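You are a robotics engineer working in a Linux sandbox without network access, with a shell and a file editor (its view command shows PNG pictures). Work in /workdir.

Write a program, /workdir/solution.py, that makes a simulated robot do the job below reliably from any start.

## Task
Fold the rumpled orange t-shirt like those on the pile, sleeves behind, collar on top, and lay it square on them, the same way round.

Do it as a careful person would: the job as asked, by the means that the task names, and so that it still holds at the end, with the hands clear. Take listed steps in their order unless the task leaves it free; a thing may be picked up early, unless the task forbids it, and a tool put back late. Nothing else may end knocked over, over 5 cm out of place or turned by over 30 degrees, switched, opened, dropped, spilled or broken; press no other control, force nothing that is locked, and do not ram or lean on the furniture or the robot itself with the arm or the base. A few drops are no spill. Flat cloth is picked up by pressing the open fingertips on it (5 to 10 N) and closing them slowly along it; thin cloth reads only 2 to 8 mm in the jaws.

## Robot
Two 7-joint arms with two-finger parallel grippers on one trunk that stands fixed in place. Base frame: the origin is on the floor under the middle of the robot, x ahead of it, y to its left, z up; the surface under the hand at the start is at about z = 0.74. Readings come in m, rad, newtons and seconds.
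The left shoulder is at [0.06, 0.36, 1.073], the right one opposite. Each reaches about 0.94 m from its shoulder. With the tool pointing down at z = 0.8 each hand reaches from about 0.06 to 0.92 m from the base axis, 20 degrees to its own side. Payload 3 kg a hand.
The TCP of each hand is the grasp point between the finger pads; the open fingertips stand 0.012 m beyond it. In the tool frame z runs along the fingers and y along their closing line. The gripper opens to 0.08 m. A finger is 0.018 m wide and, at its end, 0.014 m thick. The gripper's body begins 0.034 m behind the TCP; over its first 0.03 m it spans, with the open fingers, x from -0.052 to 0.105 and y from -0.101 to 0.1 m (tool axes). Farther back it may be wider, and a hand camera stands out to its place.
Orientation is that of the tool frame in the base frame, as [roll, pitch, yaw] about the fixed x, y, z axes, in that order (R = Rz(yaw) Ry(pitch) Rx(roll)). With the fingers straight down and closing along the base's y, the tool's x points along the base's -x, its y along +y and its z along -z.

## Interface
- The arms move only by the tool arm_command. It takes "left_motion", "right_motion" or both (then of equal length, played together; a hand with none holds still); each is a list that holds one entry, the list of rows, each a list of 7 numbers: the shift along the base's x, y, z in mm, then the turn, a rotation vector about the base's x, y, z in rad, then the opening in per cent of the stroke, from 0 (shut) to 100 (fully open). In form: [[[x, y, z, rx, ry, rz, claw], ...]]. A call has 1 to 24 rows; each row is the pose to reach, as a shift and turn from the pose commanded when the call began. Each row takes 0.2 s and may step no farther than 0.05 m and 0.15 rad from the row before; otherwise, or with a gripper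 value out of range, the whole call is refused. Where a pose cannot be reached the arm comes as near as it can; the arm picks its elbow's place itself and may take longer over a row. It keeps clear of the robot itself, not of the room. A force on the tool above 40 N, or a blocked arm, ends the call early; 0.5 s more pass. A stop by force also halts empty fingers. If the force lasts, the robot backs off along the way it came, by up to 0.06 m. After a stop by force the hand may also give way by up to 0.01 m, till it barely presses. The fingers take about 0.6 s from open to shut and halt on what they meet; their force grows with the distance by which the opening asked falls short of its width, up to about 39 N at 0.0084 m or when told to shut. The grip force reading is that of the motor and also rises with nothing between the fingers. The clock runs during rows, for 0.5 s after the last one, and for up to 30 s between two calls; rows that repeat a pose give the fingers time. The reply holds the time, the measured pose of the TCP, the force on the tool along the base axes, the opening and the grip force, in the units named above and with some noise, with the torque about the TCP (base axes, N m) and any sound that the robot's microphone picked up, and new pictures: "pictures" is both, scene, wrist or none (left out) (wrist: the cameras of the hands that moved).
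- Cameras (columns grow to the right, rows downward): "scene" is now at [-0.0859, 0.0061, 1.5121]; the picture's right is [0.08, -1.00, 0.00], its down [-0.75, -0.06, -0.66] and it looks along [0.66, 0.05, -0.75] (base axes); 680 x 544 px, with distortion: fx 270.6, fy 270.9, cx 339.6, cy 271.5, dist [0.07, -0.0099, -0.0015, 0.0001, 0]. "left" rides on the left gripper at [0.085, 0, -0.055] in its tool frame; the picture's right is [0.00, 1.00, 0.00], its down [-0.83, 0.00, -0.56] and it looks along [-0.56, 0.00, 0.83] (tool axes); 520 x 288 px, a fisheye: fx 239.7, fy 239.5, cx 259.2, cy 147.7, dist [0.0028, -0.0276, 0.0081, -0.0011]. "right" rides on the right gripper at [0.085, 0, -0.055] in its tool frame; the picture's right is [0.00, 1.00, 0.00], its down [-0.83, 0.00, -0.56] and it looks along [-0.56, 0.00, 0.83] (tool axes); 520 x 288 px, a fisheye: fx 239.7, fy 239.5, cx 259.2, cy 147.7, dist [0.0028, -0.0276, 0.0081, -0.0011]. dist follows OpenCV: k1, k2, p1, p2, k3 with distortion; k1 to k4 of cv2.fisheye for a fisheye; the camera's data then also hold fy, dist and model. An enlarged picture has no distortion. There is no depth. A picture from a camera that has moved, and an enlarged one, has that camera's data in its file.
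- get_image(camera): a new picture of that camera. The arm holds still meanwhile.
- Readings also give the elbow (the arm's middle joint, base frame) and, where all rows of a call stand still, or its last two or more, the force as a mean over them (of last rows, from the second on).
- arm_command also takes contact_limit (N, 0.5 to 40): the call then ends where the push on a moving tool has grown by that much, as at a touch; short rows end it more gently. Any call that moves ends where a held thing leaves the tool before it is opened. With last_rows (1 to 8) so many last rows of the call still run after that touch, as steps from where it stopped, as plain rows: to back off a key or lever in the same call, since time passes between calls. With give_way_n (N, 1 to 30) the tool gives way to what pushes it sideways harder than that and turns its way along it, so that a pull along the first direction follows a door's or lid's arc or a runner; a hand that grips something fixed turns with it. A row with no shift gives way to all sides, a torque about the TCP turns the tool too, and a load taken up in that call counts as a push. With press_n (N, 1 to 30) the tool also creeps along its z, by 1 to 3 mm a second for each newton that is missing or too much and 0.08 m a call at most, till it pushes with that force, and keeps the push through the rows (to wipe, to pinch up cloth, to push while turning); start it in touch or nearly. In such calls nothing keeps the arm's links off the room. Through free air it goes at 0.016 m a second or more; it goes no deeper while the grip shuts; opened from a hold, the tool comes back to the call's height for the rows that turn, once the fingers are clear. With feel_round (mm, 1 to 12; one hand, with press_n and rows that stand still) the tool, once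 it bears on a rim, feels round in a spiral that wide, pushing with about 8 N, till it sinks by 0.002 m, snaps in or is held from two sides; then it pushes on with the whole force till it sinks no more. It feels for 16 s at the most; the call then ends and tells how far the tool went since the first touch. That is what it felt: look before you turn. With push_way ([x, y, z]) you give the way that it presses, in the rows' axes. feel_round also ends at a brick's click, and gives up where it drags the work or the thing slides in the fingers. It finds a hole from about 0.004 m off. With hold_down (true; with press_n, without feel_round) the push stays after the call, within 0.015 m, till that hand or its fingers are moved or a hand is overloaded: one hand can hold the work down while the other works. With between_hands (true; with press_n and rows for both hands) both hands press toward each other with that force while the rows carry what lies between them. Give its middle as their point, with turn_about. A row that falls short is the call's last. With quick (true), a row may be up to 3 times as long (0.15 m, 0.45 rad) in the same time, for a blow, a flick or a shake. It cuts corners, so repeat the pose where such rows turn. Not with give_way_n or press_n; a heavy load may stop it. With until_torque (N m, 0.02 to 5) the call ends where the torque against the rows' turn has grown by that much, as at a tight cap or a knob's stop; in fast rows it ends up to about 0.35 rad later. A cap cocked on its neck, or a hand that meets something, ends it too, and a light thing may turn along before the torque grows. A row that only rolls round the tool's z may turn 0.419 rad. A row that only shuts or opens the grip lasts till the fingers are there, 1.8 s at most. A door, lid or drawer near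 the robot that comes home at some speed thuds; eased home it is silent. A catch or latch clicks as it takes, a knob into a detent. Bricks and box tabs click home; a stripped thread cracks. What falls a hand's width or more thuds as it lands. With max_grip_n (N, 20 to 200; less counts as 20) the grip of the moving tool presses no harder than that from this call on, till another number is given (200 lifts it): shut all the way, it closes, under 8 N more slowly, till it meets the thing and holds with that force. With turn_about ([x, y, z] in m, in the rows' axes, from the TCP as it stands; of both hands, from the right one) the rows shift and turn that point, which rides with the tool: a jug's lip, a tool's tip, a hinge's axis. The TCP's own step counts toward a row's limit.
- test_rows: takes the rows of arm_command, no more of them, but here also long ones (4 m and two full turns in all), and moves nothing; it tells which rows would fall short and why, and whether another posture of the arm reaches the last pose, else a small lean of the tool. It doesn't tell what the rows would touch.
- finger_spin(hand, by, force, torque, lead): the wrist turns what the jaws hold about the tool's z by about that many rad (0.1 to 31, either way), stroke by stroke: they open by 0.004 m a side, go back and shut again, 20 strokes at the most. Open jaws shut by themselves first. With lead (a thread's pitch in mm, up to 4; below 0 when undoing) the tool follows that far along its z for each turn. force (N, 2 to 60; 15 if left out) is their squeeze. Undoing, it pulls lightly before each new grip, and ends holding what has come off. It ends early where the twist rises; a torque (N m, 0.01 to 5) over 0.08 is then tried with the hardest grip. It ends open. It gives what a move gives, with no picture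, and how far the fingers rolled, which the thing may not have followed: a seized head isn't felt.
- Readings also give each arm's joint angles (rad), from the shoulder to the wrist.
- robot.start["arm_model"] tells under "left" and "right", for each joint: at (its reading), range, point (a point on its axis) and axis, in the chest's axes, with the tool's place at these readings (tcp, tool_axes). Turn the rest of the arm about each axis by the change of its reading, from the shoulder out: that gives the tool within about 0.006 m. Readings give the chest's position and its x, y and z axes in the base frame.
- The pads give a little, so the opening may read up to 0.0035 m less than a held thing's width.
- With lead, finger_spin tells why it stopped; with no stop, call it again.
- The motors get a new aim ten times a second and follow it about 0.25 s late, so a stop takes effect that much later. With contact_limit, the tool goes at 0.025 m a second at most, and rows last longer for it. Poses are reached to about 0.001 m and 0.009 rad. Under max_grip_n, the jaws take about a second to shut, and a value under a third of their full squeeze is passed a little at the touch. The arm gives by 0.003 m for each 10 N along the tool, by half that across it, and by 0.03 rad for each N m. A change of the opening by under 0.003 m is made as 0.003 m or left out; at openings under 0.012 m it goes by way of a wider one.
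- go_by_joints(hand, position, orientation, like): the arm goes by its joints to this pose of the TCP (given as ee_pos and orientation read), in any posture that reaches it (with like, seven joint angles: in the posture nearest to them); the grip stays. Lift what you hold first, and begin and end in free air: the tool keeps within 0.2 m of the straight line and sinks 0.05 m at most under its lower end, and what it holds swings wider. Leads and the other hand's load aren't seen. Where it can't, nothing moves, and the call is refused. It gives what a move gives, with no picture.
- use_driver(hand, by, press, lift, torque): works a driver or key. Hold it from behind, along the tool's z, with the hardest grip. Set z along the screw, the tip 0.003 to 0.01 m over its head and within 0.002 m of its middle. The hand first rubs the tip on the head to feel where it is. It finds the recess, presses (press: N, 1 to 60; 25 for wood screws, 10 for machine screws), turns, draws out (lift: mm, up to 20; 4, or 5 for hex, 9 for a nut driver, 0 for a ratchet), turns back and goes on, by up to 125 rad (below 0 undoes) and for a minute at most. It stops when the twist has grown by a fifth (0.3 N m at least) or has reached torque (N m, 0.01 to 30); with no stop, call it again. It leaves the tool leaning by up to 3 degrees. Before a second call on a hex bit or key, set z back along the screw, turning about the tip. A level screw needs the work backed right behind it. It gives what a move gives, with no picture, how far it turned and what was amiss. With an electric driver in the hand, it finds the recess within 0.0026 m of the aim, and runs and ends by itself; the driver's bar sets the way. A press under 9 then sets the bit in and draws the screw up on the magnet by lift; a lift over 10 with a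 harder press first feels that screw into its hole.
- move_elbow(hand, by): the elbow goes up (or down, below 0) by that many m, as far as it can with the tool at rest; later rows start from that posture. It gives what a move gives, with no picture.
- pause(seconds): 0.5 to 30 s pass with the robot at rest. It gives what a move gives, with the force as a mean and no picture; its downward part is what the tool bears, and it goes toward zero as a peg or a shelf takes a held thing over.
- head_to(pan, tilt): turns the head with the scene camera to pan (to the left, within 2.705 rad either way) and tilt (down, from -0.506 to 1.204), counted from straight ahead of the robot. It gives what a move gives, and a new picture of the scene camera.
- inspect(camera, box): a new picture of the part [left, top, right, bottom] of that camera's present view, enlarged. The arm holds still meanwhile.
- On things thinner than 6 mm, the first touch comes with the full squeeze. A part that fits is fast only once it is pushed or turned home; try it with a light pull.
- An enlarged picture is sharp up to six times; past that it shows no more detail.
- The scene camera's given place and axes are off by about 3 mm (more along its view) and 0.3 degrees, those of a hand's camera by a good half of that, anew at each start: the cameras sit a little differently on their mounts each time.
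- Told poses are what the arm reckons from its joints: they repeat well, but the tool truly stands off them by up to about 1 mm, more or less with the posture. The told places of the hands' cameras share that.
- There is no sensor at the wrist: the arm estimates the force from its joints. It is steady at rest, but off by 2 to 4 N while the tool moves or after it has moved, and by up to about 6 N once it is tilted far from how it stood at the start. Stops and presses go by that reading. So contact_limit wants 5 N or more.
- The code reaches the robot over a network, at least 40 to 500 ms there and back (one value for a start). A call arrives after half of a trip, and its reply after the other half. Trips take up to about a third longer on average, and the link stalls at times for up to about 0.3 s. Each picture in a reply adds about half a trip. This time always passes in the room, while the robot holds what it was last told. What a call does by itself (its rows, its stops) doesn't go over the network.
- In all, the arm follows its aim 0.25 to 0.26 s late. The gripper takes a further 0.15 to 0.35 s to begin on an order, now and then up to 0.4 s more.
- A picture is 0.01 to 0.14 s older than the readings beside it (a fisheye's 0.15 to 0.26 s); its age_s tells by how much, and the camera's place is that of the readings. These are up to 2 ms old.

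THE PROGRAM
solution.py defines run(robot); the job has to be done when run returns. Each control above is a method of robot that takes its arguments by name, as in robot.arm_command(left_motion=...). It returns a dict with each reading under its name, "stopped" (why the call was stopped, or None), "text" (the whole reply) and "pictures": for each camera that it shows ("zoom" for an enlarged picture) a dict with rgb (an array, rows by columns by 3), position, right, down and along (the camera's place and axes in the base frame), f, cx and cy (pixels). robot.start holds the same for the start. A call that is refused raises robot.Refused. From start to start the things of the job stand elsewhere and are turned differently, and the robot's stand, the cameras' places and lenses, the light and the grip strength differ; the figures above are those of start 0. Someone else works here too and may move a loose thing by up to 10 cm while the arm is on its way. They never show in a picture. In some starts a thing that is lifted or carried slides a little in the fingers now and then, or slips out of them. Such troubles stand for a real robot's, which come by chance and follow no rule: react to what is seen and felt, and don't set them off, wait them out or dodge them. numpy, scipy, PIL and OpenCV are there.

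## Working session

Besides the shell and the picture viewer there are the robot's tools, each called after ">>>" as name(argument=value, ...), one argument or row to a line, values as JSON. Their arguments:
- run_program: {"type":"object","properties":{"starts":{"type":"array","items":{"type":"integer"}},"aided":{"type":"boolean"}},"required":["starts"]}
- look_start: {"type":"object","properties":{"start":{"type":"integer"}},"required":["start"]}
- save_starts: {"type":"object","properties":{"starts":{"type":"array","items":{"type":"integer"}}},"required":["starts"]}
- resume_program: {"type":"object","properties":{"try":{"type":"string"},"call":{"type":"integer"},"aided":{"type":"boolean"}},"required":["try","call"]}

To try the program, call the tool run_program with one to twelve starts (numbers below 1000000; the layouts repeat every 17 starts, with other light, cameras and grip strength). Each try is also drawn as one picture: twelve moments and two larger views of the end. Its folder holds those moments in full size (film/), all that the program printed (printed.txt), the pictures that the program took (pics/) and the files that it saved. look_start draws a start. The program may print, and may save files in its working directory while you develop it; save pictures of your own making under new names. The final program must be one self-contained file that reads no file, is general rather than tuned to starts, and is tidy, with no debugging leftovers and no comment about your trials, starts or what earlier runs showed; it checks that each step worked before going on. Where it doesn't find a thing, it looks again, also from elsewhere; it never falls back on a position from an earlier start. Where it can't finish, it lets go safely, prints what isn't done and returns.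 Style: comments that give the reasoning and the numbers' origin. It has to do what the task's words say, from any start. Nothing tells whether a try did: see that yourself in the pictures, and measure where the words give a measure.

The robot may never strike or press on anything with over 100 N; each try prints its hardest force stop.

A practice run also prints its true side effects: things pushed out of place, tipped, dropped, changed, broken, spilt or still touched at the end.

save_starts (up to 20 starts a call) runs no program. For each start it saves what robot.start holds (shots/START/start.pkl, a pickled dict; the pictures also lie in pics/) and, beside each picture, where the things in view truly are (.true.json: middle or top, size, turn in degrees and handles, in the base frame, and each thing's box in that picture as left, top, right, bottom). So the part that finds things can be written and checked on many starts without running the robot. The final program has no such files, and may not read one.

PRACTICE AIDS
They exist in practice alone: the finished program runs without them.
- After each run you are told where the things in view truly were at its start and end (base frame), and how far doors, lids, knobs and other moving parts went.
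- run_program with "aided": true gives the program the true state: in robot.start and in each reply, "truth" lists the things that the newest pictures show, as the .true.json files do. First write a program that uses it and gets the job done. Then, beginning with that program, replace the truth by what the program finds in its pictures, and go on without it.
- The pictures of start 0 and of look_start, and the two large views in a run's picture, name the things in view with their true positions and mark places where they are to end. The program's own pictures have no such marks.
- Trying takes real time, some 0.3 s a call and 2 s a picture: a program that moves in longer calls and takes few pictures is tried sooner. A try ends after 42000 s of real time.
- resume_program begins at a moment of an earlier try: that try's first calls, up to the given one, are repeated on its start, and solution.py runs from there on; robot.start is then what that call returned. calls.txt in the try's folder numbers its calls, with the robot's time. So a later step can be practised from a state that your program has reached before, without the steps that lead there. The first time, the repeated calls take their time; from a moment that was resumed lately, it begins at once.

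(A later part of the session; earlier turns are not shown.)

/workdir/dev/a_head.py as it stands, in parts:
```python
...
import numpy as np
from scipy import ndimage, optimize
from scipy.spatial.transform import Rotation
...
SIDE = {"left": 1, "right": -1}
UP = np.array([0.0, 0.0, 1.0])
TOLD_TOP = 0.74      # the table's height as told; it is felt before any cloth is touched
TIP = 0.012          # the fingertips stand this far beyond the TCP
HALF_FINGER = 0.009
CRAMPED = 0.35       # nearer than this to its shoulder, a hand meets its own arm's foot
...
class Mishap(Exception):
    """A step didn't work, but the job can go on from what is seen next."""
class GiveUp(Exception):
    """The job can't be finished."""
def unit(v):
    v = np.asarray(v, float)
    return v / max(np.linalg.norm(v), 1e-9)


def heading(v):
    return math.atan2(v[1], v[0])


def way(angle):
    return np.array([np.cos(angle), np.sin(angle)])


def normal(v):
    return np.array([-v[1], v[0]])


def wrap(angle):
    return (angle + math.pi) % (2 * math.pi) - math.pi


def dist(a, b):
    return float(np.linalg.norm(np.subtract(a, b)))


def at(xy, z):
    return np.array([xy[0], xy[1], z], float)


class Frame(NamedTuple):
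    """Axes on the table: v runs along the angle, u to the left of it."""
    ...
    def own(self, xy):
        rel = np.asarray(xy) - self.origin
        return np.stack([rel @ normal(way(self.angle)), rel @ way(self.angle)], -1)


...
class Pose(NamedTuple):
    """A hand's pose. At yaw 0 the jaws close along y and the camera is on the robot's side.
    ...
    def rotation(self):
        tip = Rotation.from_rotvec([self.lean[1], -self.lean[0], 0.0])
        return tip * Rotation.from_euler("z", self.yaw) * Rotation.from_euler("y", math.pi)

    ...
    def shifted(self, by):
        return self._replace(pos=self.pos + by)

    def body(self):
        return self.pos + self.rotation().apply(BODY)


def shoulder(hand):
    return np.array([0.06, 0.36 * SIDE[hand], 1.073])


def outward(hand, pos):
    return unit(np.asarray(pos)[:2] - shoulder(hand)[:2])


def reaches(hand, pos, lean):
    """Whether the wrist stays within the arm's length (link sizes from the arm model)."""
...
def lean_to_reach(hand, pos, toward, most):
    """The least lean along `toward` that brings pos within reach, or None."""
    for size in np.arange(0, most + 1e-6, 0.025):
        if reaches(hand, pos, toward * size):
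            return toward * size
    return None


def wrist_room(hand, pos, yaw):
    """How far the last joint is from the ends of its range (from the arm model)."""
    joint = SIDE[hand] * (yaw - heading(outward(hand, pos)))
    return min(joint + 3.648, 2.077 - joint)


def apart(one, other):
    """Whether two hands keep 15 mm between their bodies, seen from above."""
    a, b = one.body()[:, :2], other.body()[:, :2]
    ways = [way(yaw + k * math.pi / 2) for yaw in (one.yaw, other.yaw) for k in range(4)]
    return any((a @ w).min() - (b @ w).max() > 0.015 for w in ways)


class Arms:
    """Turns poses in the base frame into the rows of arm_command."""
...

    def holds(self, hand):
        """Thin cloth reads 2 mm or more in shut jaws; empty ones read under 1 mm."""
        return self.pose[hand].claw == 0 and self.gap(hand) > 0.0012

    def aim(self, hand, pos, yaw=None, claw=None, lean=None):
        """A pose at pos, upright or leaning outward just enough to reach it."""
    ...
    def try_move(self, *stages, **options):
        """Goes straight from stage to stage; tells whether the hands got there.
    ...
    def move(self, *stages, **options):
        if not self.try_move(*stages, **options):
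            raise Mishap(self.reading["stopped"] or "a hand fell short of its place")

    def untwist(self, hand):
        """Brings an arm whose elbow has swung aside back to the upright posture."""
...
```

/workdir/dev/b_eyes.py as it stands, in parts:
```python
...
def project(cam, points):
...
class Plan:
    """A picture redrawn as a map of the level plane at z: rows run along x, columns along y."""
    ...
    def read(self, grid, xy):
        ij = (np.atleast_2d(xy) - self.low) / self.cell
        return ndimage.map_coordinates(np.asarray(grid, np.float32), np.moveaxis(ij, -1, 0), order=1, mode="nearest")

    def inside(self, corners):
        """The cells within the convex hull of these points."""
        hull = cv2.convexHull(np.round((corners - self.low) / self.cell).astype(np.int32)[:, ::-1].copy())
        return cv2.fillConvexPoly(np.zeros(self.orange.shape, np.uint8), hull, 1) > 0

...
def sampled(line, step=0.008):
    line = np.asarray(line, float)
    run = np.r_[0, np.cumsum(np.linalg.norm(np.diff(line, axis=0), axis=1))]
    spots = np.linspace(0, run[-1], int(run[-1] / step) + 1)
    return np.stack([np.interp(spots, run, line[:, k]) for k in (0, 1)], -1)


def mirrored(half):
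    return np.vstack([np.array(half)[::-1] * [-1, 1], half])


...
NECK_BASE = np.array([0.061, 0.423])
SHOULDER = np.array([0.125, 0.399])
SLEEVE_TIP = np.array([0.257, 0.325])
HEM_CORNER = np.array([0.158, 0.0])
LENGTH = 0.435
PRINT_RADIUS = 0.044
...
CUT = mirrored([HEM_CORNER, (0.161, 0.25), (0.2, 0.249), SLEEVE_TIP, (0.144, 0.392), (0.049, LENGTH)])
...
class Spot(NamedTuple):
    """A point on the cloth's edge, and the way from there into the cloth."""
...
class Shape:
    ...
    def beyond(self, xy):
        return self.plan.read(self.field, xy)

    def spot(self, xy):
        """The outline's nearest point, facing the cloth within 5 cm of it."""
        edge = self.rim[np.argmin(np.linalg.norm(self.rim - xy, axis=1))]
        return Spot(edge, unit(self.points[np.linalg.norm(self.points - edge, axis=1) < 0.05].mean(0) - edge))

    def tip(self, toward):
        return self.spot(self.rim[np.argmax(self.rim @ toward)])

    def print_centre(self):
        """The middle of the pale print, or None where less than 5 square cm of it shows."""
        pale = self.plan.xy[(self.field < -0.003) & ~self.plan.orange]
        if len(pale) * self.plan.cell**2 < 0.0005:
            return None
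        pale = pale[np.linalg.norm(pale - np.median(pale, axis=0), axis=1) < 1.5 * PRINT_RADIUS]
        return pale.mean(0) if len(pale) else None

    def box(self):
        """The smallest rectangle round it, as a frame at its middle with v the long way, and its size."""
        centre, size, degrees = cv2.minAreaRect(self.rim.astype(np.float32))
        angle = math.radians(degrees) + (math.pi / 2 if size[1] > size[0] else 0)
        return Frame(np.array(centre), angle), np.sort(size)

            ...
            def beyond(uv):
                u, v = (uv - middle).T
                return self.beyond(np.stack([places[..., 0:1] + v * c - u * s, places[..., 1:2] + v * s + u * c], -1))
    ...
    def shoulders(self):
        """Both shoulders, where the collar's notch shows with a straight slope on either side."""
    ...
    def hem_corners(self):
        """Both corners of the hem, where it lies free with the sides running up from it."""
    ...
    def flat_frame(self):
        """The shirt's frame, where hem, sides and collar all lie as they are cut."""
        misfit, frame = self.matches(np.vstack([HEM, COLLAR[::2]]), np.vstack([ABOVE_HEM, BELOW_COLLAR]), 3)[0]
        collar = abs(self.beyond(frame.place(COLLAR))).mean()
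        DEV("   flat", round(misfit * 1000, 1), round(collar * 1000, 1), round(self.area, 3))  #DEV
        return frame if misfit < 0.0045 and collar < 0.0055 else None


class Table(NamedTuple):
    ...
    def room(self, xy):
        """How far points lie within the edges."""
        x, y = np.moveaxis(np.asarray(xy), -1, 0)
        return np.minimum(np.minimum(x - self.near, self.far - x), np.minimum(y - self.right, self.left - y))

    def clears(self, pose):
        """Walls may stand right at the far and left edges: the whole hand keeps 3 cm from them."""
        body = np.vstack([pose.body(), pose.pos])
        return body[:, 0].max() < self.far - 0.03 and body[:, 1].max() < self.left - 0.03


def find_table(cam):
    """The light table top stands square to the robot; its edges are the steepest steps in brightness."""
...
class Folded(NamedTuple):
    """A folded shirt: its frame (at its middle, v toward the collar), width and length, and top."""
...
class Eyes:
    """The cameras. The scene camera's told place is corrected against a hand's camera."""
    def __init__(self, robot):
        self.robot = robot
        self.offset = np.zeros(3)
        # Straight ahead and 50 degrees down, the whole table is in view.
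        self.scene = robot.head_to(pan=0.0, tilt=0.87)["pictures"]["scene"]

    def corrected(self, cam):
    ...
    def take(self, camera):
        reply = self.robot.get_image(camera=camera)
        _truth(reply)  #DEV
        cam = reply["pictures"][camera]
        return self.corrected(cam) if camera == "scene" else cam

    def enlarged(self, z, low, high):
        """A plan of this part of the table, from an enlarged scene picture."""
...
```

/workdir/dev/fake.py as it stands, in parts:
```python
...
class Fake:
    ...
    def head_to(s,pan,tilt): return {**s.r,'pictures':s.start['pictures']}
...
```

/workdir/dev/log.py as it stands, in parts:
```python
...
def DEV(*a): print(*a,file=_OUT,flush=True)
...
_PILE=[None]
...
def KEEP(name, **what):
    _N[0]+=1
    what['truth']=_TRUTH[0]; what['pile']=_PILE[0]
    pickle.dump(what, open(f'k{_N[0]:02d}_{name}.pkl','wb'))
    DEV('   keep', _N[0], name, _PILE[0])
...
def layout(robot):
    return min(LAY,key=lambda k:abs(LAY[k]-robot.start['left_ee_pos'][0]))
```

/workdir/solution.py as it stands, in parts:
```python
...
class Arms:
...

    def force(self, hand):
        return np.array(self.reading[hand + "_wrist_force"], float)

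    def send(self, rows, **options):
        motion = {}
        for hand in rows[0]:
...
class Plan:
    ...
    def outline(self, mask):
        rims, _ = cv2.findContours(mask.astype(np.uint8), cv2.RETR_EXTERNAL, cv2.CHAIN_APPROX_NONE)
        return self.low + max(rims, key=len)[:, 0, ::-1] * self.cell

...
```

```bash
cd /workdir; cat > dev/c_hands.py <<'E'
# ---------------------------------------------------------------- the workplace

def choose_site(table, pile):
    """Where the flat shirt is to lie: a frame at its collar, with v toward the hem."""
    x, y, angle = (g.ravel() for g in np.meshgrid(table.near + np.arange(0.02, 0.3, 0.01), np.arange(-0.15, 0.4, 0.01),
                                                  np.arange(-0.6, 0.61, 0.1)))

    def place(u, v):
        return np.stack([x + v * np.cos(angle) - u * np.sin(angle), y + v * np.sin(angle) + u * np.cos(angle)], -1)

    def over(excess):
        return np.maximum(excess, 0)

    cost = 0.05 * abs(angle) + 0.1 * abs(y) + 0.1 * x
    for u, v in CUT:
        cost += 10 * (over(0.02 - table.room(place(u, LENGTH - v))) + over(0.05 - pile.beyond(place(u, LENGTH - v))))
    for hand in HANDS:
        def stretch(u, v):
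            return np.linalg.norm(place(SIDE[hand] * u, v) - shoulder(hand)[:2], axis=1)

        # The hands work at the collar, shoulders and sleeves, and out to the hem and a little beyond.
        for u, v in ((0.07, 0.02), (0.125, 0.05), (0.26, 0.08)):
            cost += 10 * over(CRAMPED + 0.015 - stretch(u, v))
        cost += 10 * over(stretch(0.125, 0.51) - 0.89) + over(stretch(0.14, 0.42) - 0.76)
        cost += 10 * over(place(SIDE[hand] * 0.14, 0.42)[:, 0] + 0.15 - table.far)
        # A hand at a sleeve's tip spans 0.1 m to the side.
        beside = place(SIDE[hand] * 0.35, 0.11)
        cost += 3 * over(0.02 - pile.beyond(beside)) + 10 * over(beside[:, 1] + 0.04 - table.left)
    best = np.argmin(cost)
    DEV("site", x[best].round(3), y[best].round(3), angle[best].round(2), cost[best].round(3))  #DEV
    return Frame(np.array([x[best], y[best]]), float(angle[best]))


class Grip(NamedTuple):
    """A hand's pose with its open fingertips on the table, and the way into the cloth along its jaws."""
    pose: Pose
    inward: np.ndarray
    cost: float


class Worker:
    """Looking at the table, and picking up and putting down cloth."""

    def __init__(self, robot):
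        self.arms = Arms(robot)
        self.eyes = Eyes(robot)
        self.table = find_table(self.eyes.scene)
        self.top = TOLD_TOP
        self.pile = None
        self.site = None

    def above(self, xy, height):
        """The TCP's place with the fingertips so high over the table."""
        return at(xy, self.top + TIP + height)

    def park(self, hands=HANDS, first=()):
        """Raises the hands out of the scene camera's view, well away from the walls."""
        arms = self.arms
        aside = {"left": min(0.38, self.table.left - 0.17), "right": -0.38}
        last = {**arms.pose, **(first[-1] if first else {})}
        rise = {h: arms.aim(h, at(last[h].pos, max(last[h].pos[2], self.top + 0.16)), claw=last[h].claw) for h in hands}
        arms.move(*first, rise, {h: arms.aim(h, [0.55, aside[h], self.top + 0.36], -SIDE[h] * 0.5, 45) for h in hands})
        for hand in hands:
            arms.untwist(hand)

    # ------------------------------------------------------------ looking

    def survey(self):
        self.park()
        for pan in (-0.3, 0.3, None):
            wide = self.overview()
            piles = [s for s in wide.shapes() if s.print_centre() is not None and s.area > 0.88 * np.prod(s.box()[1])]
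            if piles:
                break
            if pan is None:
                raise GiveUp("no pile of folded shirts is in view")
            self.eyes.turn(pan)
        self.table = find_table(wide.cam)
        self.feel_table(wide)
        self.pile = self.measure_folded(piles[0].centre, self.top + 0.04)
        self.park(["right"])
        # A hand's camera is near and well mounted, so its view of the print corrects the scene camera.
        seen = self.eyes.enlarged(self.pile.top, self.pile.print_at - 0.1, self.pile.print_at + 0.1).shapes()
        if seen and seen[0].print_centre() is not None:
            self.eyes.offset += at(self.pile.print_at - seen[0].print_centre(), 0)
        self.site = choose_site(self.table, self.pile)
        DEV("survey", np.round(self.table, 3), self.top, self.eyes.offset.round(4))  #DEV

    def feel_table(self, wide):
        """Touches a bare spot, as gently as cloth is pressed, to learn the table's height."""
        bare = ndimage.distance_transform_edt(~wide.orange) * wide.cell > 0.14
        bare &= (self.table.room(wide.xy) > 0.16) & (np.linalg.norm(wide.xy - shoulder("left")[:2], axis=-1) > CRAMPED + 0.05)
        spots = wide.xy[bare]
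        xy = spots[np.argmin(np.linalg.norm(spots - (0.55, 0.25), axis=1))]
        arms = self.arms
        arms.move({"left": arms.aim("left", self.above(xy, 0.15))}, {"left": arms.aim("left", self.above(xy, 0.025))})
        for _ in range(3):
            self.press(["left"], 6, 10)
            if arms.force("left") > 4:
                self.top = arms.pose["left"].pos[2] - TIP
                return self.park(["left"])
        raise GiveUp("the table isn't where it was told to be")

    def overview(self):
        t = self.table
        return Plan(self.eyes.take("scene"), self.top + 0.003, (t.near - 0.04, t.right), (t.far - 0.015, t.left), 0.004)

    def follow_pile(self, cam):
        """Notices from its print whether someone has moved the pile."""
        pile = self.pile
        plan = Plan(cam, pile.top, pile.print_at - 0.2, pile.print_at + 0.2, 0.003)
        pale = ndimage.binary_closing(ndimage.binary_fill_holes(plan.orange) & ~plan.orange, iterations=3)
        labels, count = ndimage.label(pale)
        patches = [plan.xy[labels == k] for k in range(1, count + 1)]
        shifts = [p.mean(0) - pile.print_at for p in patches if len(p) * plan.cell**2 > 2 * PRINT_RADIUS**2]
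        shift = min(shifts, key=np.linalg.norm, default=np.zeros(2))
        if 0.015 < np.linalg.norm(shift) < 0.13:
            DEV("PILE MOVED", shift)  #DEV
            self.pile = pile._replace(frame=pile.frame._replace(origin=pile.frame.origin + shift), print_at=pile.print_at + shift)
            self.site = choose_site(self.table, self.pile)

    def beside_pile(self, plan):
        """The cells that the pile neither covers nor hides from this camera."""
        eye, corners = plan.cam["position"], self.pile.corners(0.012)
        cast = eye[:2] + (corners - eye[:2]) * (eye[2] - plan.z) / (eye[2] - self.pile.top)
        return ~plan.inside(np.vstack([corners, cast]))

    def look(self):
        """The shirt's outline on the table."""
        for pan in (-0.3, 0.3, None):
            wide = self.overview()
            self.follow_pile(wide.cam)
            shapes = wide.shapes(self.beside_pile(wide))
            if shapes:
                plan = self.eyes.enlarged(wide.z, shapes[0].points.min(0) - 0.04, shapes[0].points.max(0) + 0.04)
                shapes = plan.shapes(self.beside_pile(plan) & (self.table.room(plan.xy) > -0.04))
            if shapes:
                KEEP("look", cam=plan.cam, lo=plan.low, hi=plan.xy[-1, -1], site=tuple(self.site))  #DEV
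                return shapes[0]
            if pan is not None:
                self.eyes.turn(pan)
        raise GiveUp("the shirt isn't on the table")

    def look_down(self, hand, xy, z, asides=(0.0,)):
        """Pictures from the hand's camera, about 0.38 m straight over a point or so far aside of that."""
        arms = self.arms
        options = []
        for yaw in arms.pose[hand].yaw + np.arange(-3.6, 3.7, 0.2):
            # The part of the view that the fingers leave free looks 0.42 rad off the tool's axis.
            for slant in (0.0, 0.2, 0.4):
                pose = Pose(np.zeros(3), yaw, -way(yaw) * (0.42 - slant), 100)
                eye = at(xy - way(yaw) * 0.38 * math.tan(slant), z + 0.38)
                poses = [pose.shifted(eye + at(normal(way(yaw)) * aside, 0) - pose.rotation().apply([0.085, 0, -0.055]))
                         for aside in asides]
                if all(reaches(hand, p.pos, p.lean) and wrist_room(hand, p.pos, yaw) > 0.3 and self.table.clears(p)
                       and dist(p.pos[:2], shoulder(hand)[:2]) > CRAMPED for p in poses):
                    options.append((abs(yaw - arms.pose[hand].yaw) + 6 * slant, poses))
        if not options:
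            raise Mishap("a hand's camera can't be brought over the cloth")
        cams = []
        for pose in min(options, key=lambda o: o[0])[1]:
            # The repeated pose lets the arm settle, since the picture is older than the reading.
            arms.move({hand: pose}, {hand: pose})
            cams.append(self.eyes.take(hand))
        return cams

    def measure_folded(self, xy, top):
        """Measures a folded shirt near xy from two sides; the parallax of its print gives its height."""
        cams = self.look_down("right", xy, top, (-0.05, 0.05))
        KEEP("folded", cam=cams[0], cams=cams, lo=xy - 0.2, hi=xy + 0.2)  #DEV

        def nearest(shapes):
            shape = min(shapes, key=lambda s: dist(s.centre, xy), default=None)
            if shape is None or shape.print_centre() is None:
                raise Mishap("no print shows on top of the folded shirt")
            return shape

        eyes = np.array([cam["position"] for cam in cams])
        rays = [nearest(Plan(cam, top, xy - 0.22, xy + 0.22).shapes()).print_centre() - cam["position"][:2] for cam in cams]
        scale = (eyes[1] - eyes[0])[:2] @ (rays[0] - rays[1]) / dist(*rays)**2
        top = eyes[:, 2].mean() - scale * (eyes[:, 2].mean() - top)
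        plans = [Plan(cam, top, xy - 0.22, xy + 0.22) for cam in cams]
        shape = nearest(plans[0].shapes(ndimage.binary_fill_holes(plans[1].orange)))
        frame, size = shape.box()
        # The print lies toward the fold, so the collar is at the other end.
        print_at = shape.print_centre()
        frame = frame._replace(angle=min(frame.angle + np.arange(4) * math.pi / 2,
                                         key=lambda a: way(a) @ (print_at - frame.origin)))
        frame = frame._replace(angle=wrap(frame.angle))
        size = np.ptp(frame.own(shape.rim), axis=0)
        DEV("folded", frame.origin.round(3), round(math.degrees(frame.angle), 1), size.round(3), "top", round(top, 3), "print", frame.own(print_at).round(3), "fill", round(shape.area / np.prod(size), 3), _PILE[0])  #DEV
        return Folded(frame, size, float(top), print_at, shape)

    # ------------------------------------------------------------ handling cloth

    def grips(self, hand, spot, turn=0.0, askew=1.6, rise=0.0, claw=45):
        """The ways for a hand to pinch at a spot, best first.

        The jaws close toward the cloth, one fingertip on it and one just off its edge; at most
        `askew` rad off that line where reach or walls demand it. The wrist keeps room for `turn`.
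        """
        found = []
        for off in np.arange(-1.5, 1.6, 0.3):
            # Across a pointed tip, the fingers must stand farther in to find cloth under them.
            xy = spot.xy + spot.inward * (0.016 + (0.014 if spot.pointed else -0.004) * abs(math.sin(off)))
            if abs(off) > askew + 0.01 or dist(xy, shoulder(hand)[:2]) < CRAMPED - 0.02 or self.table.room(xy) < 0.005:
                continue
            closing = heading(spot.inward) + off
            for yaw in closing + (np.arange(-3, 4) + 0.5) * math.pi:
                if min(wrist_room(hand, xy, yaw), wrist_room(hand, xy, yaw + turn)) < 0.55:
                    continue
                # Only a lean about the closing line keeps both fingertips down; the camera's side has less room.
                ahead = way(yaw) @ outward(hand, xy) > 0
                lean = lean_to_reach(hand, self.above(xy, rise), way(yaw) * (1 if ahead else -1), 0.2 if ahead else 0.6)
                if lean is None:
                    continue
                size = np.linalg.norm(lean)
                pose = Pose(self.above(xy, rise + TIP * (math.cos(size) - 1) + HALF_FINGER * math.sin(size)), yaw, lean, claw)
                if self.table.clears(pose) and self.clears_pile(pose):
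                    cost = abs(off) + 2 * size + 0.1 * abs(yaw + turn + SIDE[hand] * 0.7)
                    found.append(Grip(pose, way(closing) * math.cos(off), cost))
        return sorted(found, key=lambda g: g.cost)

    def clears_pile(self, pose):
        """The underside of the gripper's body is hardly higher over the table than the pile is."""
        under = pose.body()[::2]
        rim = np.vstack([np.linspace(a, b, 8) for a in under for b in under])
        return not ((self.pile.beyond(rim[:, :2]) < 0.005) & (rim[:, 2] < self.pile.top + 0.012)).any()

    def grip_pair(self, spots, turn=0.0, **options):
        """The best grips of both hands at two spots, the left hand at the left one; None if there are none."""
        spots = sorted(spots, key=lambda s: -s.xy[1])
        lefts, rights = (self.grips(hand, spot, turn, **options) for hand, spot in zip(HANDS, spots))
        pairs = sorted(((a, b) for a in lefts for b in rights), key=lambda p: p[0].cost + p[1].cost)
        return next((dict(zip(HANDS, pair)) for pair in pairs if apart(pair[0].pose, pair[1].pose)), None)

    def press(self, hands, force, rows=4):
        self.arms.move({**{h: self.arms.pose[h] for h in hands}, "rows": rows}, press_n=force, push_way=[0, 0, -1])

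    def pinch(self, grips, thick=0.003, force=6):
        """Presses the open fingertips on the cloth and closes them along it."""
        if not grips:
            raise Mishap("the cloth is out of the hands' reach")
        arms = self.arms

        def over(height):
            return {h: g.pose.shifted(UP * height) for h, g in grips.items()}

        hover = {h: arms.aim(h, p.pos, p.yaw, p.claw, p.lean) for h, p in over(0.13).items()}
        arms.move(hover, over(thick + 0.025), {**over(thick + 0.004), "rows": 2})
        self.press(grips, force)
        if min(arms.force(h) for h in grips) < force / 2:
            self.press(grips, force)
        felt = {h: arms.pose[h].pos[2] - g.pose.pos[2] for h, g in grips.items()}
        DEV("   thickness", {h: round(1000 * v, 1) for h, v in felt.items()}, {h: round(g.cost, 2) for h, g in grips.items()})  #DEV
        # Jaws that shut while they bear on the bare table jam, so there the push is taken off first.
        ready = {h: arms.pose[h].shifted(UP * (0.0025 if felt[h] < 0.0008 else 0)) for h in grips}
        # Going inward while closing, the outer finger does most of the travel and the cloth stays put.
        shut = {h: ready[h].shifted(at(g.inward * 0.009, 0))._replace(claw=0) for h, g in grips.items()}
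        arms.move(*([ready] if min(felt.values()) < 0.0008 else []), {**shut, "rows": 4}, {**shut, "rows": 3})

    def carry(self, *stages):
        """Moves with cloth in the jaws, and checks that it is still there."""
        self.arms.move(*stages)
        self.check_held([h for h in HANDS if h in stages[-1]])

    def check_held(self, hands):
        if not all(self.arms.holds(h) for h in hands):
            raise Mishap("the cloth isn't in the jaws")

    def let_go(self, hands, claw=35, sweep=(0.0, 0.0)):
        """Opens just wide enough to free the cloth, waits for the fingers, and parks."""
        opened = {h: self.arms.pose[h].shifted(UP * 0.0025)._replace(claw=claw) for h in hands}
        away = {h: p.shifted(at(sweep, 0.02)) for h, p in opened.items()}
        self.park(hands, [opened, {**opened, "rows": 4}, {**away, "rows": 2}])


E
cat > dev/d_job.py <<'E'
# ---------------------------------------------------------------- the job

BITE = 0.034         # cloth that a pinch gathers from the edge: the 16 mm inset and half of the opening
HALF_WIDTH = 0.09    # the side folds' distance from the middle; rounding adds a few mm


class Job(Worker):

    # ------------------------------------------------------------ unfolding

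    def spread_out(self):
        """Gets the shirt flat and face down at the site, collar toward the robot."""
        last = None
        for _ in range(ROUNDS):
            shape = self.look()
            try:
                flat = shape.flat_frame()
                if flat and self.at_site(flat):
                    if shape.print_centre() is None:
                        return shape, flat
                    # Face up: hung from its left shoulder and laid to the right, it is turned round.
                    self.lay_rope(shape.spot(flat.place(SHOULDER * [-1, 1])))
                    last = "rope"
                else:
                    last = self.unfold_further(shape, last)
            except Mishap as mishap:
                DEV("MISHAP", mishap)  #DEV
                last = self.recover()
        raise GiveUp("the shirt could not be spread out")

    def at_site(self, frame):
        return abs(wrap(frame.angle - self.site.angle - math.pi)) < 0.3 and dist(frame.place([0, LENGTH]), self.site.origin) < 0.07

    def unfold_further(self, shape, last):
        """Takes the best hold that the outline offers, and tells which it was."""
        across = normal(way(self.site.angle))
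        holds = [("hem", shape.hem_corners()), ("shoulders", shape.shoulders())]
        if last == "rope":
            holds.append(("ends", [shape.tip(across), shape.tip(-across)]))
        # A hold that has just failed to give a flat shirt comes last.
        for kind, spots in sorted(holds, key=lambda hold: hold[0] == last):
            if spots is None:
                continue
            line = unit(spots[0].xy - spots[1].xy)
            turn = wrap(heading(across) - heading(line if line[1] > 0 else -line))
            # With one hand behind the other, the arms would meet.
            grips = self.grip_pair(spots, turn) if abs(line[1]) > 0.4 else None
            if grips:
                DEV("HOLD", kind, round(turn, 2))  #DEV
                self.pinch(grips, 0.008 if kind == "ends" else 0.004)
                self.lay_flat(kind, turn)
                return kind
        self.lay_rope(self.far_tip(shape))
        return "rope"

    def far_tip(self, shape):
        """The cloth's far tip. The scene camera casts high folds over it, so a hand's camera looks too."""
        toward = way(self.site.angle)
        xy = shape.tip(toward).xy - toward * 0.05
        plan = shape.plan
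        cam = self.look_down("left", xy, self.top)[0]
        KEEP("tip", cam=cam, lo=xy - 0.2, hi=xy + 0.2)  #DEV
        top_view = Plan(cam, plan.z, plan.low, plan.xy[-1, -1] + plan.cell / 2)
        unseen = ~top_view.seen | (np.linalg.norm(plan.xy - xy, axis=-1) > 0.14)
        return (plan.shapes(shape.mask & (top_view.orange | unseen)) or [shape])[0].tip(toward)

    def lay_rope(self, spot, rise=0.0):
        """Hangs the shirt from one point and lays it out in a line, which puts the point farthest from it at the other end."""
        options = [(grip.cost + (0.5 if hand == "right" else 0), hand, grip)
                   for hand in HANDS for grip in self.grips(hand, spot, rise=rise)[:1]]
        if not options:
            raise GiveUp("the shirt is out of reach")
        _, hand, grip = min(options, key=lambda o: o[0])
        DEV("ROPE", hand, spot.xy.round(3), spot.inward.round(2))  #DEV
        if hand == "right":
            self.park(["left"])
        self.pinch({hand: grip}, 0.01)
        self.trail(hand)

    def trail(self, hand):
        """Lays what one hand holds across the site, the held end to the right. It hangs about 0.5 m long."""
        arms = self.arms
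        now = arms.pose[hand].pos
        self.carry({hand: arms.aim(hand, at(now, max(now[2], self.top + 0.15)))})
        start = 0.25 if hand == "left" else 0.1
        path = [(start, 0.53), (start - 0.06, 0.42), (-0.2, 0.05), (-0.26, 0.02)]
        self.carry(*({hand: arms.aim(hand, self.above(self.site.place([u, 0.15]), height))} for u, height in path))
        self.let_go([hand])

    def lay_flat(self, kind, turn):
        """Hangs the shirt between both hands and draws it out on the site, so that friction smooths it."""
        arms, site = self.arms, self.site
        yaw = {h: arms.pose[h].yaw + turn for h in HANDS}
        width = dist(arms.pose["left"].pos, arms.pose["right"].pos)

        def line(v, height, lean=None):
            return {h: arms.aim(h, self.above(site.place([SIDE[h] * width / 2, v]), height), yaw[h], lean=lean) for h in HANDS}

        self.carry({h: arms.aim(h, arms.pose[h].pos + UP * 0.12) for h in HANDS})
        # Each path starts with the lower end just free and slants down, dragging it some 5 cm.
        if kind == "hem":
            back = -way(site.angle)
            path = [line(0.15, 0.46), line(-0.06, 0.44, back * 0.5), line(0.35, 0.06), line(LENGTH - 0.024, 0.012)]
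        elif kind == "shoulders":
            path = [line(0.35, 0.42), line(0.51, 0.39), line(0.12, 0.05), line(0.068, 0.012)]
        else:
            self.carry(line(0.25, 0.42))
            width = 0.56
            arms.try_move({**line(0.25, 0.42), "step": 0.01}, contact_limit=6)
            self.check_held(HANDS)
            width = dist(arms.pose["left"].pos, arms.pose["right"].pos) - 0.012
            path = [line(0.25, 0.42), line(0.47, 0.38), line(0.14, 0.05), line(0.09, 0.012)]
        self.carry(*path)
        self.let_go(HANDS)

    def recover(self):
        """After a miss, slip or stop: cloth that hangs from a hand is laid down, and the hands are parked."""
        arms = self.arms
        hanging = [h for h in HANDS if arms.holds(h) and arms.pose[h].pos[2] > self.top + 0.1][:1]
        try:
            self.let_go([h for h in HANDS if h not in hanging])
            if hanging:
                self.trail(hanging[0])
                return "rope"
        except Mishap:
            self.free_hands()
        return None

    def free_hands(self):
        """Opens and parks one hand at a time, so that neither is in the other's way."""
        for hand in 2 * sorted(HANDS, key=lambda h: -self.arms.pose[h].pos[2]):
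            try:
                self.let_go([hand])
            except Mishap:
                self.arms.untwist(hand)

    # ------------------------------------------------------------ folding

    @staticmethod
    def sleeve(shape, frame, side):
        """The outermost point of a sleeve; side is the sign of u, so 1 on the robot's right."""
        uv = frame.own(shape.rim) * [side, 1]
        best = np.argmax(np.where(uv[:, 1] > 0.18, uv[:, 0], -1))
        return Spot(shape.rim[best], -side * normal(way(frame.angle)))

    def spread_sleeves(self, shape, frame):
        """Draws the sleeves out against each other until both lie as they are cut."""
        arms = self.arms
        for _ in range(2):
            spots = [self.sleeve(shape, frame, side) for side in (1, -1)]
            tips = abs(frame.own([spot.xy for spot in spots]))
            DEV("sleeves", tips.round(3).tolist())  #DEV
            if tips[:, 0].min() > SLEEVE_TIP[0] - 0.015:
                break
            self.pinch(self.grip_pair(spots, askew=0.9), 0.005)
            self.carry({h: arms.pose[h].shifted(UP * 0.025) for h in HANDS})
            out = {h: arms.aim(h, self.above(frame.place((SLEEVE_TIP - [BITE - 0.004, 0]) * [-SIDE[h], 1]), 0.025)) for h in HANDS}
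            arms.try_move({**out, "step": 0.01}, contact_limit=6)
            self.carry({h: arms.aim(h, self.above(arms.pose[h].pos, 0.008)) for h in HANDS})
            self.let_go(HANDS)
            shape = self.look()
            frame = shape.flat_frame()
            if frame is None:
                raise Mishap("the shirt didn't stay flat")
        return shape, frame

    def fold_in(self, hand, spot, frame):
        """Takes a point of the side over to its mirror image in the fold line; the side follows it."""
        arms = self.arms
        grips = self.grips(hand, spot, askew=0.9)
        self.pinch(grips and {hand: grips[0]})
        u, v = frame.own(spot.xy)
        start = arms.pose[hand].pos[:2]
        # The fold's rounding takes up a few mm of the flap.
        end = frame.place([math.copysign(1, u) * (2 * HALF_WIDTH - (abs(u) - BITE)), v])
        arc = [self.above(start + (end - start) * (1 - math.cos(t)) / 2, 0.003 + 0.003 * t + 0.33 * dist(start, end) * math.sin(t))
               for t in np.linspace(0, math.pi, 8)[1:]]
        self.carry(*({hand: arms.aim(hand, pos)} for pos in arc))
        self.let_go([hand])

    def fold_sides(self, shape, frame):
        """Folds both sides onto the back; returns the strip's outline."""
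        for hand in HANDS:
            side = -SIDE[hand]
            self.fold_in(hand, self.sleeve(shape, frame, side), frame)
            shape = self.look()
            uv = frame.own(shape.rim) * [side, 1]
            DEV("side", hand, [round(uv[abs(uv[:, 1] - v) < 0.01, 0].max(initial=-1), 3) for v in (0.02, 0.1, 0.2, 0.3, 0.39)])  #DEV
            best = np.argmax(np.where(uv[:, 1] < 0.06, uv[:, 0], -1))
            if uv[best, 0] > HALF_WIDTH + 0.045:
                corner = frame.place([side * uv[best, 0], max(uv[best, 1], 0.025)])
                self.fold_in(hand, Spot(corner, -side * normal(way(frame.angle)), False), frame)
                shape = self.look()
        return shape

    def fold_in_half(self, strip, frame):
        """Lifts the collar end, which draws the hem nearer, and lays it over onto the hem."""
        arms = self.arms
        axis = Frame(frame.place([0, LENGTH]), frame.angle + math.pi)
        uv = axis.own(strip.rim)
        end = uv[uv[:, 1] < 0.07, 0]
        middle = (end.min() + end.max()) / 2
        # The hands stand just outside the collar's rib, on the shoulders.
        spots = [Spot(axis.place([u, uv[abs(uv[:, 0] - u) < 0.005, 1].min()]), way(axis.angle), False)
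                 for u in (middle + 0.072, middle - 0.072)]
        self.pinch(self.grip_pair(spots, askew=0.3), 0.007)
        held = {h: axis.own(arms.pose[h].pos[:2]) for h in HANDS}
        start = (held["left"] + held["right"]) / 2

        def line(u, v, height, lean=None):
            return {h: arms.aim(h, self.above(axis.place(held[h] - start + [u, v]), height), lean=lean) for h in HANDS}

        self.carry(line(start[0], start[1] + 0.02, 0.1), line(*start, VAR["lift"]), line(*start, VAR["lift"]))
        u, hem = self.find_hem(axis, start[1])
        # The shoulders end flush with the hem, so the fold comes halfway along the cloth between them.
        land = hem - BITE + VAR["land"]
        radius = (SHOULDER[1] + 0.018 - 2 * BITE + BITE) / 2 - BITE / 2 - 0.005
        fold = land - radius
        DEV("half", start.round(3), "hem", round(u, 3), round(hem, 3), "fold", round(fold, 3))  #DEV
        arc = [line(u, fold + radius * math.sin(t), 0.02 + 0.13 * math.cos(t), -way(axis.angle) * VAR["lean"] * math.sin(t))
               for t in np.linspace(0, math.pi / 2, 5)[1:]]
        self.carry(line(u, min(start[1], fold), 0.15), *arc)
        self.let_go(HANDS, sweep=way(axis.angle) * VAR["sweep"])
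        return axis.place([u, hem - 0.105])

    def find_hem(self, axis, v):
        """The middle of the hem's edge, as the hands' cameras see it past the hanging strip."""
        centre = axis.place([0, v + 0.27])
        plans = [Plan(self.eyes.take(h), self.top + 0.008, centre - 0.22, centre + 0.22) for h in HANDS]
        KEEP("hem", cam=plans[0].cam, cams=[p.cam for p in plans], lo=centre - 0.22, hi=centre + 0.22)  #DEV
        within = (abs(axis.own(plans[0].xy) - [0, v + 0.27]) < [0.16, 0.17]).all(-1)
        shapes = plans[0].shapes(within & plans[1].orange)
        if not shapes:
            raise Mishap("the hem isn't where it should be")
        uv = axis.own(shapes[0].rim)
        near_end = uv[uv[:, 1] > uv[:, 1].max() - 0.06]
        u = (near_end[:, 0].min() + near_end[:, 0].max()) / 2
        return u, float(np.median(near_end[abs(near_end[:, 0] - u) < 0.075, 1]))

    # ------------------------------------------------------------ placing

    def draw_onto_pile(self, packet):
        """Draws the packet by the middle of its right edge, which keeps the sleeves shut in.

        It follows the hand like a trailer with its axle 0.065 m behind its middle. The axle's
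        path is a smooth curve that ends square to the pile, and the hand goes ahead of it.
        """
        arms, pile, hand = self.arms, self.pile, "right"
        turn = wrap(pile.frame.angle - packet.frame.angle)
        uv = packet.frame.own(packet.shape.rim)
        edge = packet.frame.place([uv[abs(uv[:, 1]) < 0.02, 0].min(), 0])
        grips = self.grips(hand, Spot(edge, normal(way(packet.frame.angle)), False), turn, askew=0.3, claw=60)
        self.pinch(grips and {hand: grips[0]}, 0.013, 9)
        yaw = arms.pose[hand].yaw
        bar = 0.065 - packet.frame.own(arms.pose[hand].pos[:2])[0]
        ends = [f.place([0.065, 0]) for f in (packet.frame, pile.frame)]
        ways = [-normal(way(f.angle)) * dist(*ends) for f in (packet.frame, pile.frame)]
        curve = interpolate.CubicHermiteSpline([0, 1], ends, ways)
        shares = np.linspace(0, 1, 25)
        aheads = np.array([unit(d) for d in curve(shares, 1)])
        path = curve(shares) + aheads * (bar + VAR["past"] * shares[:, None])
        gone = np.r_[0, np.cumsum(np.linalg.norm(np.diff(path, axis=0), axis=1))]
        # Low at first; high over the pile, so that the drooping corners clear its edge and don't push it.
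        heights = np.interp(gone[-1] - gone, [0, 0.03, 0.08, 0.15, 0.25, 0.33], [0.02, 0.06, 0.105, 0.11, 0.06, 0.02])
        heights = np.minimum(heights + pile.top - self.top, 0.015 + gone)
        stages = [{hand: arms.aim(hand, self.above(xy, height), yaw + wrap(heading(ahead) - heading(aheads[0])),
                                  lean=-ahead * min(0.55, 2.5 * run))}
                  for xy, height, ahead, run in list(zip(path, heights, aheads, gone))[1:]]
        self.carry(*stages)
        self.let_go([hand], 45)

    def do(self):
        self.survey()
        shape, frame = self.spread_out()
        DEV("FLAT", self.arms.reading["t"])  #DEV
        shape, frame = self.spread_sleeves(shape, frame)
        strip = self.fold_sides(shape, frame)
        xy = self.fold_in_half(strip, frame)
        self.look()
        self.pile = self.measure_folded(self.pile.frame.origin, self.pile.top)
        packet = self.measure_folded(xy, self.top + 0.02)
        self.draw_onto_pile(packet)
        KEEP("end", cam=self.eyes.enlarged(self.pile.top, self.pile.frame.origin - 0.2, self.pile.frame.origin + 0.2).cam)  #DEV
        self.measure_folded(self.pile.frame.origin, self.pile.top + 0.02)
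        self.park(["right"])


ROUNDS = 7
VAR = {}


def run(robot):
    k = layout(robot)  #DEV
    VAR.update(lift=0.24, land=0.0, lean=(0.0, 0.35)[k % 2], sweep=(0.0, 0.03)[k // 2 % 2], past=0.026)  #DEV
    DEV(k, VAR)  #DEV
    job = Job(robot)
    try:
        job.do()
    except (Mishap, GiveUp) as reason:
        print("Not done:", reason)
        DEV("NOT DONE", reason)  #DEV
        job.free_hands()
E
python3 - <<'E'
import re
p='/workdir/dev/a_head.py'; s=open(p).read()
s=s.replace("from scipy import ndimage, optimize","from scipy import interpolate, ndimage, optimize")
s=s.replace('''    def holds(self, hand):''','''    def force(self, hand):
        """How hard the hand presses down."""
        return self.reading[hand + "_wrist_force"][2]

    def holds(self, hand):''')
open(p,'w').write(s)
p='/workdir/dev/b_eyes.py'; s=open(p).read()
s=s.replace('''        # Straight ahead and 50 degrees down, the whole table is in view.
        self.scene = robot.head_to(pan=0.0, tilt=0.87)["pictures"]["scene"]
''','''        self.scene = None
        self.turn(0.0)

    def turn(self, pan):
        """Looking 50 degrees down, the head has the whole table in view."""
        self.scene = self.robot.head_to(pan=pan, tilt=0.87)["pictures"]["scene"]
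''')
open(p,'w').write(s)
E
cat > dev/build.sh <<'E'
#!/bin/bash
cd /workdir/dev
cat a_head.py log.py b_eyes.py c_hands.py d_job.py "$@" > ../solution.py
E
chmod +x dev/build.sh; dev/build.sh; grep -h "press_n" -A0 runs/007_start10/full.txt | head -5 | cut -c1-330;  grep -h "thickness" runs/007_start10/full.txt runs/006_start10/full.txt; grep -h "contact_limit" -A1 runs/004_start{0,2}/printed.txt | cut -c1-400 | head
```

```text
[148s t=138.7] 4 rows {'press_n': 6, 'push_way': [0, 0, -1]}  | r [0.6075, -0.1333, 0.7563] err=3 yaw=0.02 lean=0.01 F=[-1.8, -1.6, 6.1] gap=0.036 g=0.0 q=[0.4, 0.7, -0.0, 2.0, 0.1, 0.5, 0.3]
--
[235s t=156.2] 4 rows {'press_n': 6, 'push_way': [0, 0, -1]}  | r [0.3604, -0.0468, 0.7545] err=5 yaw=0.03 lean=0.00 F=[-1.5, -2.0, 5.4] gap=0.0335 g=0.0 q=[0.7, 0.4, 0.1, 2.6, -0.3, 0.2, 1.0]
--
[311s t=171.0] 4 rows {'press_n': 6, 'push_way': [0, 0, -1]}  | r [0.3517, -0.0533, 0.7549] err=4 yaw=0.03 lean=0.00 F=[-1.6, -0.5, 3.8] gap=0.0344 g=0.1 q=[0.6, 0.4, 0.1, 2.6, -0.3, 0.1, 1.0]
   thickness {'right': np.float64(3.9)}
   thickness {'right': np.float64(2.1)}
   thickness {'right': np.float64(2.5)}
   thickness {'left': np.float64(3.9), 'right': np.float64(4.4)}
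   thickness {'left': np.float64(5.0)}
[818s t=48.1] 11 rows {'contact_limit': 5} NOT DONE | l [0.535, 0.3151, 1.217] err=40 yaw=-1.57 lean=0.00 F=[0.4, -2.2, -0.6] gap=0.0022 g=38.9 | r [0.5339, -0.2563, 1.2177] err=39 yaw=1.57 lean=0.00 F=[-2.2, 0.9, 0.3] gap=0.0038 g=11.0
   !! stopped in row 8 (left hand): the force on the tool changed by as much as was asked; the commanded pose now lies on the row's line, as far along as the tool got | left joints allow a turn about the tool's z of: [2.269, -3.491] / right joints allow a turn about the tool's z of: [3.491, -2.269] / stopped in row 8 (left hand): the force on the tool changed by as much as was asked; the commanded
--
[1266s t=79.8] 11 rows {'contact_limit': 5} NOT DONE | l [0.535, 0.2785, 1.2179] err=71 yaw=-1.57 lean=0.00 F=[1.4, -0.9, -1.3] gap=0.0036 g=38.6 | r [0.5339, -0.2184, 1.2165] err=71 yaw=1.57 lean=0.00 F=[-1.1, -0.1, 0.2] gap=0.0031 g=39.1
   !! stopped in row 5 (left hand): the force on the tool changed by as much as was asked; the commanded pose now lies on the row's line, as far along as the tool got | left joints allow a turn about the tool's z of: [2.094, -4.363] / right joints allow a turn about the tool's z of: [4.189, -2.269] / stopped in row 5 (left hand): the force on the tool changed by as much as was asked; the commanded
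--
[865s t=41.1] 11 rows {'contact_limit': 5} NOT DONE | l [0.5297, 0.2275, 1.2164] err=84 yaw=-1.57 lean=0.00 F=[-1.1, 1.2, -0.4] gap=0.005 g=20.6 | r [0.5294, -0.1687, 1.2175] err=83 yaw=1.57 lean=0.00 F=[0.6, 0.6, 0.4] gap=0.0036 g=5.4
   !! stopped in row 3 (left hand): the force on the tool changed by as much as was asked; the commanded pose now lies on the row's line, as far along as the tool got | left joints allow a turn about the tool's z of: [2.443, -3.316] / right joints allow a turn about the tool's z of: [3.316, -2.443] / stopped in row 3 (left hand): the force on the tool changed by as much as was asked; the commanded
--
[1200s t=64.1] 11 rows {'contact_limit': 5} NOT DONE | l [0.5301, 0.266, 1.2169] err=84 yaw=-1.57 lean=0.00 F=[1.1, 0.4, 0.4] gap=0.0029 g=20.7 | r [0.5299, -0.2065, 1.2168] err=83 yaw=1.57 lean=0.00 F=[1.3, 2.9, -0.6] gap=0.004 g=21.1
```

```bash
cd /workdir; python3 - <<'E'
p='/workdir/dev/d_job.py'; s=open(p).read()
s=s.replace("radius = (SHOULDER[1] + 0.018 - 2 * BITE + BITE) / 2 - BITE / 2 - 0.005","radius = (NECK_BASE[1] - 0.01) / 2 - BITE")
open(p,'w').write(s)
E
cat > dev/fake2.py <<'E'
"""Kinematic stand-in with a drawn shirt that goes through the stages."""
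import sys,pickle,json,runpy,os
sys.path.insert(0,'/workdir/dev')
from fake import Fake,Refused,R
exec(open('/workdir/dev/a_head.py').read()+open('/workdir/dev/b_eyes.py').read())
NEAR={0:.285,1:.19,2:.28,3:.235,4:.44,5:.24,6:.24,7:.285,8:.24,9:.29,10:.29,11:.39,12:.29,13:.24,14:.24,15:.24,16:.19}
FULL=mirrored([(0,0),HEM_CORNER,(0.161,0.25),(0.2,0.249),SLEEVE_TIP,(0.144,0.392),SHOULDER,(0.08,0.414),NECK_BASE,(0.049,0.433),(0.034,0.425),(0.018,0.421),(0,0.42)])
RECT=lambda w,l:mirrored([(w/2,l/2),(w/2,-l/2)])
DISC=lambda r:way(np.arange(0,6.28,0.3)).T*r
class F2(Fake):
    def __init__(s,k):
        super().__init__(k); s.table=find_table(s.start['pictures']['scene']); T=s.start['truth']
        p=[t for t in T if 'yaw' in t][0]; s.pile=Frame(np.array(p['centre'][:2]),math.radians(p['yaw']+90))
        c=np.array([t for t in T if 'neck' in t][0]['centre'][:2]); s.cloth=[(c+DISC(0.1),0.743,None)]; s.stage='heap'; s.shut={h:False for h in HANDS}; s.minfar=9
    def draw(s,cam):
        im=np.full(cam['rgb'].shape,60,np.uint8); t=s.table
        def poly(p,z,col):
            p=sampled(np.vstack([p,p[:1]]),0.004); cv2.fillPoly(im,[np.round(project(cam,np.c_[p,np.full(len(p),z)])*16).astype(np.int32)],col,cv2.LINE_AA,4)
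        if cam.get('model')=='fisheye': im[:]=(170,160,140)
        else: poly(np.array([[t.near,t.right],[t.far,t.right],[t.far,t.left],[t.near,t.left]]),0.74,(170,160,140))
        O=(160,72,35)
        for z in(0.742,0.76,0.782): poly(s.pile.place(RECT(0.189,0.229)),z,O)
        poly(s.pile.place(DISC(0.044)+[0,-0.059]),0.782,(220,210,200))
        for p,z,pr in s.cloth:
            poly(p,z,O)
            if pr is not None: poly(pr+DISC(0.044),z,(220,210,200))
        return {**cam,'rgb':im}
    def cam(s,name):
        c=dict(s.start['pictures'][name])
        if name!='scene':
            r=R.from_euler('xyz',s.r[name+'_orientation'])
            c.update(position=s.r[name+'_ee_pos']+r.apply([0.085,0,-0.055]),right=r.apply([0,1,0]),down=r.apply(unit([-0.83,0,-0.56])),along=r.apply(unit([-0.56,0,0.83])))
        return c
    def get_image(s,camera): return {'pictures':{camera:s.draw(s.cam(camera))},'stopped':None}
    def head_to(s,pan,tilt): return {**s.r,'pictures':{'scene':s.draw(s.cam('scene'))}}
    def inspect(s,camera,box):
        assert box[2]>box[0] and box[3]>box[1]
        c=s.cam(camera); k=min(680/(box[2]-box[0]+8),545/(box[3]-box[1]+8)); c.pop('dist'); c.pop('model')
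        c.update(f=c['f']*k,fy=c['f']*k,cx=(c['cx']-box[0]+4)*k,cy=(c['cy']-box[1]+4)*k)
        return {'pictures':{'zoom':s.draw(c)},'stopped':None}
    def go_by_joints(s,**k): return s.r
    def arm_command(s,**kw):
        before={h:np.array(s.r[h+'_ee_pos'][:2]) for h in HANDS}
        r=super().arm_command(**kw); rel=[]
        for h in HANDS:
            if h+'_motion' in kw:
                now=kw[h+'_motion'][0][-1][6]<1
                if s.shut[h] and not now: rel.append(h)
                s.shut[h]=now
        L,Rr=before['left'],before['right']; mid=(L+Rr)/2; a=heading(L-Rr)-math.pi/2
        if s.stage=='side2' and all(s.shut.values()) and r['left_ee_pos'][2]>0.9:
            s.cloth=[(Frame(mid,a).place(RECT(0.18,0.24)+[0,0.12]),0.748,None)]
        if not rel: return r
        nxt={'heap':'rope','rope':'diag','diag':'nohem','nohem':'droop','droop':'flat','flat':'side1','side1':'side2','side2':'packet','packet':'placed','placed':'placed'}[s.stage]; s.stage=nxt; print('  stage',nxt,r['t'])
        P=FULL.copy(); z=0.743; pr=None
        if nxt=='rope': P=before[rel[0]]+DISC(1)*[0.07,0.25]+[0,0.23]
        if nxt=='diag': P[:,1]=np.maximum(P[:,1],0.2); P=Frame(mid,a-0.5).place(P-[0.05,0.15])
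        if nxt=='nohem': P[:,1]=np.minimum(P[:,1],0.37); P=Frame(mid,a+math.pi).place(P-[0,0.367])
        if nxt=='droop': s.fr=Frame(mid+way(a)*0.024,a+math.pi); P[:,0]=np.clip(P[:,0],-0.21,0.21); P=s.fr.place(P)
        if nxt=='flat': P=s.fr.place(P)
        if nxt=='side1': P[:,0]=np.maximum(P[:,0],-0.092); P=s.fr.place(P)
        if nxt=='side2': P[:,0]=np.clip(P[:,0],-0.092,0.092); P=s.fr.place(P)
        if nxt=='packet': f=Frame(mid-way(a)*0.07,a); P=f.place(RECT(0.18,0.23)); z=0.76; pr=f.place([0,-0.055])
        if nxt=='placed': f=s.pile; P=f.place(RECT(0.19,0.22)); z=0.8; pr=f.place([0,-0.055])
        s.cloth=[(P,z,pr)]; return r
if __name__=='__main__':
    os.makedirs('/tmp/fk',exist_ok=True); os.chdir('/tmp/fk')
    for k in [int(a) for a in sys.argv[1:] if a.isdigit()]:
        print('=====',k); runpy.run_path('/workdir/solution.py')['run'](F2(k)); os.system(f'cp full.txt full{k}.txt')
E
dev/build.sh; python3 dev/fake2.py 0; grep -v "rows" /tmp/fk/full.txt | grep -v "^      T" | cut -c1-200
```

```text
===== 0
  stage rope 38.7
  stage diag 61.6
  stage nohem 85.6
Not done: the shirt could not be spread out
0 {'lift': 0.24, 'land': 0.0, 'lean': 0.0, 'sweep': 0.0, 'past': 0.026}
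   keep 1 folded [([0.529, -0.428], -58.0, 0), ([0.525, -0.43], -61.0, 0)]
folded [ 0.529 -0.428] 32.0 [0.19  0.231] top 0.782 print [ 0.    -0.059] fill 1.004 [([0.529, -0.428], -58.0, 0), ([0.525, -0.43], -61.0, 0)]
site 0.334 0.01 -0.0 0.034
survey [ 0.284  1.    -0.752  0.66 ] 0.7424999999999999 [ 0.0003 -0.0002  0.    ]
   keep 2 look [([0.529, -0.428], -58.0, 0), ([0.525, -0.43], -61.0, 0)]
   flat 57.1 8.5 0.031
   hem 25.8
   keep 3 tip [([0.529, -0.428], -58.0, 0), ([0.525, -0.43], -61.0, 0)]
ROPE left [ 0.675 -0.025] [-1.    0.03]
   thickness {'left': np.float64(0.0)} {'left': np.float64(0.09)}
   keep 4 look [([0.529, -0.428], -58.0, 0), ([0.525, -0.43], -61.0, 0)]
   flat 29.4 18.9 0.055
   hem 12.3
HOLD ends -0.01
   thickness {'left': np.float64(0.0), 'right': np.float64(0.0)} {'left': np.float64(0.07), 'right': np.float64(1.05)}
   keep 5 look [([0.529, -0.428], -58.0, 0), ([0.525, -0.43], -61.0, 0)]
   flat 25.6 14.1 0.084
   hem 10.0
   collar 0.2 2
   keep 6 tip [([0.529, -0.428], -58.0, 0), ([0.525, -0.43], -61.0, 0)]
ROPE left [ 0.679 -0.021] [-1.    0.05]
   thickness {'left': np.float64(0.0)} {'left': np.float64(0.09)}
   keep 7 look [([0.529, -0.428], -58.0, 0), ([0.525, -0.43], -61.0, 0)]
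   flat 18.5 27.8 0.107
   hem 0.3
MISHAP a hand's camera can't be brought over the cloth
   keep 8 look [([0.529, -0.428], -58.0, 0), ([0.525, -0.43], -61.0, 0)]
   flat 18.5 27.8 0.107
   hem 0.3
MISHAP a hand's camera can't be brought over the cloth
   keep 9 look [([0.529, -0.428], -58.0, 0), ([0.525, -0.43], -61.0, 0)]
   flat 18.5 27.8 0.107
   hem 0.3
MISHAP a hand's camera can't be brought over the cloth
   keep 10 look [([0.529, -0.428], -58.0, 0), ([0.525, -0.43], -61.0, 0)]
   flat 18.5 27.8 0.107
   hem 0.3
MISHAP a hand's camera can't be brought over the cloth
NOT DONE the shirt could not be spread out
```

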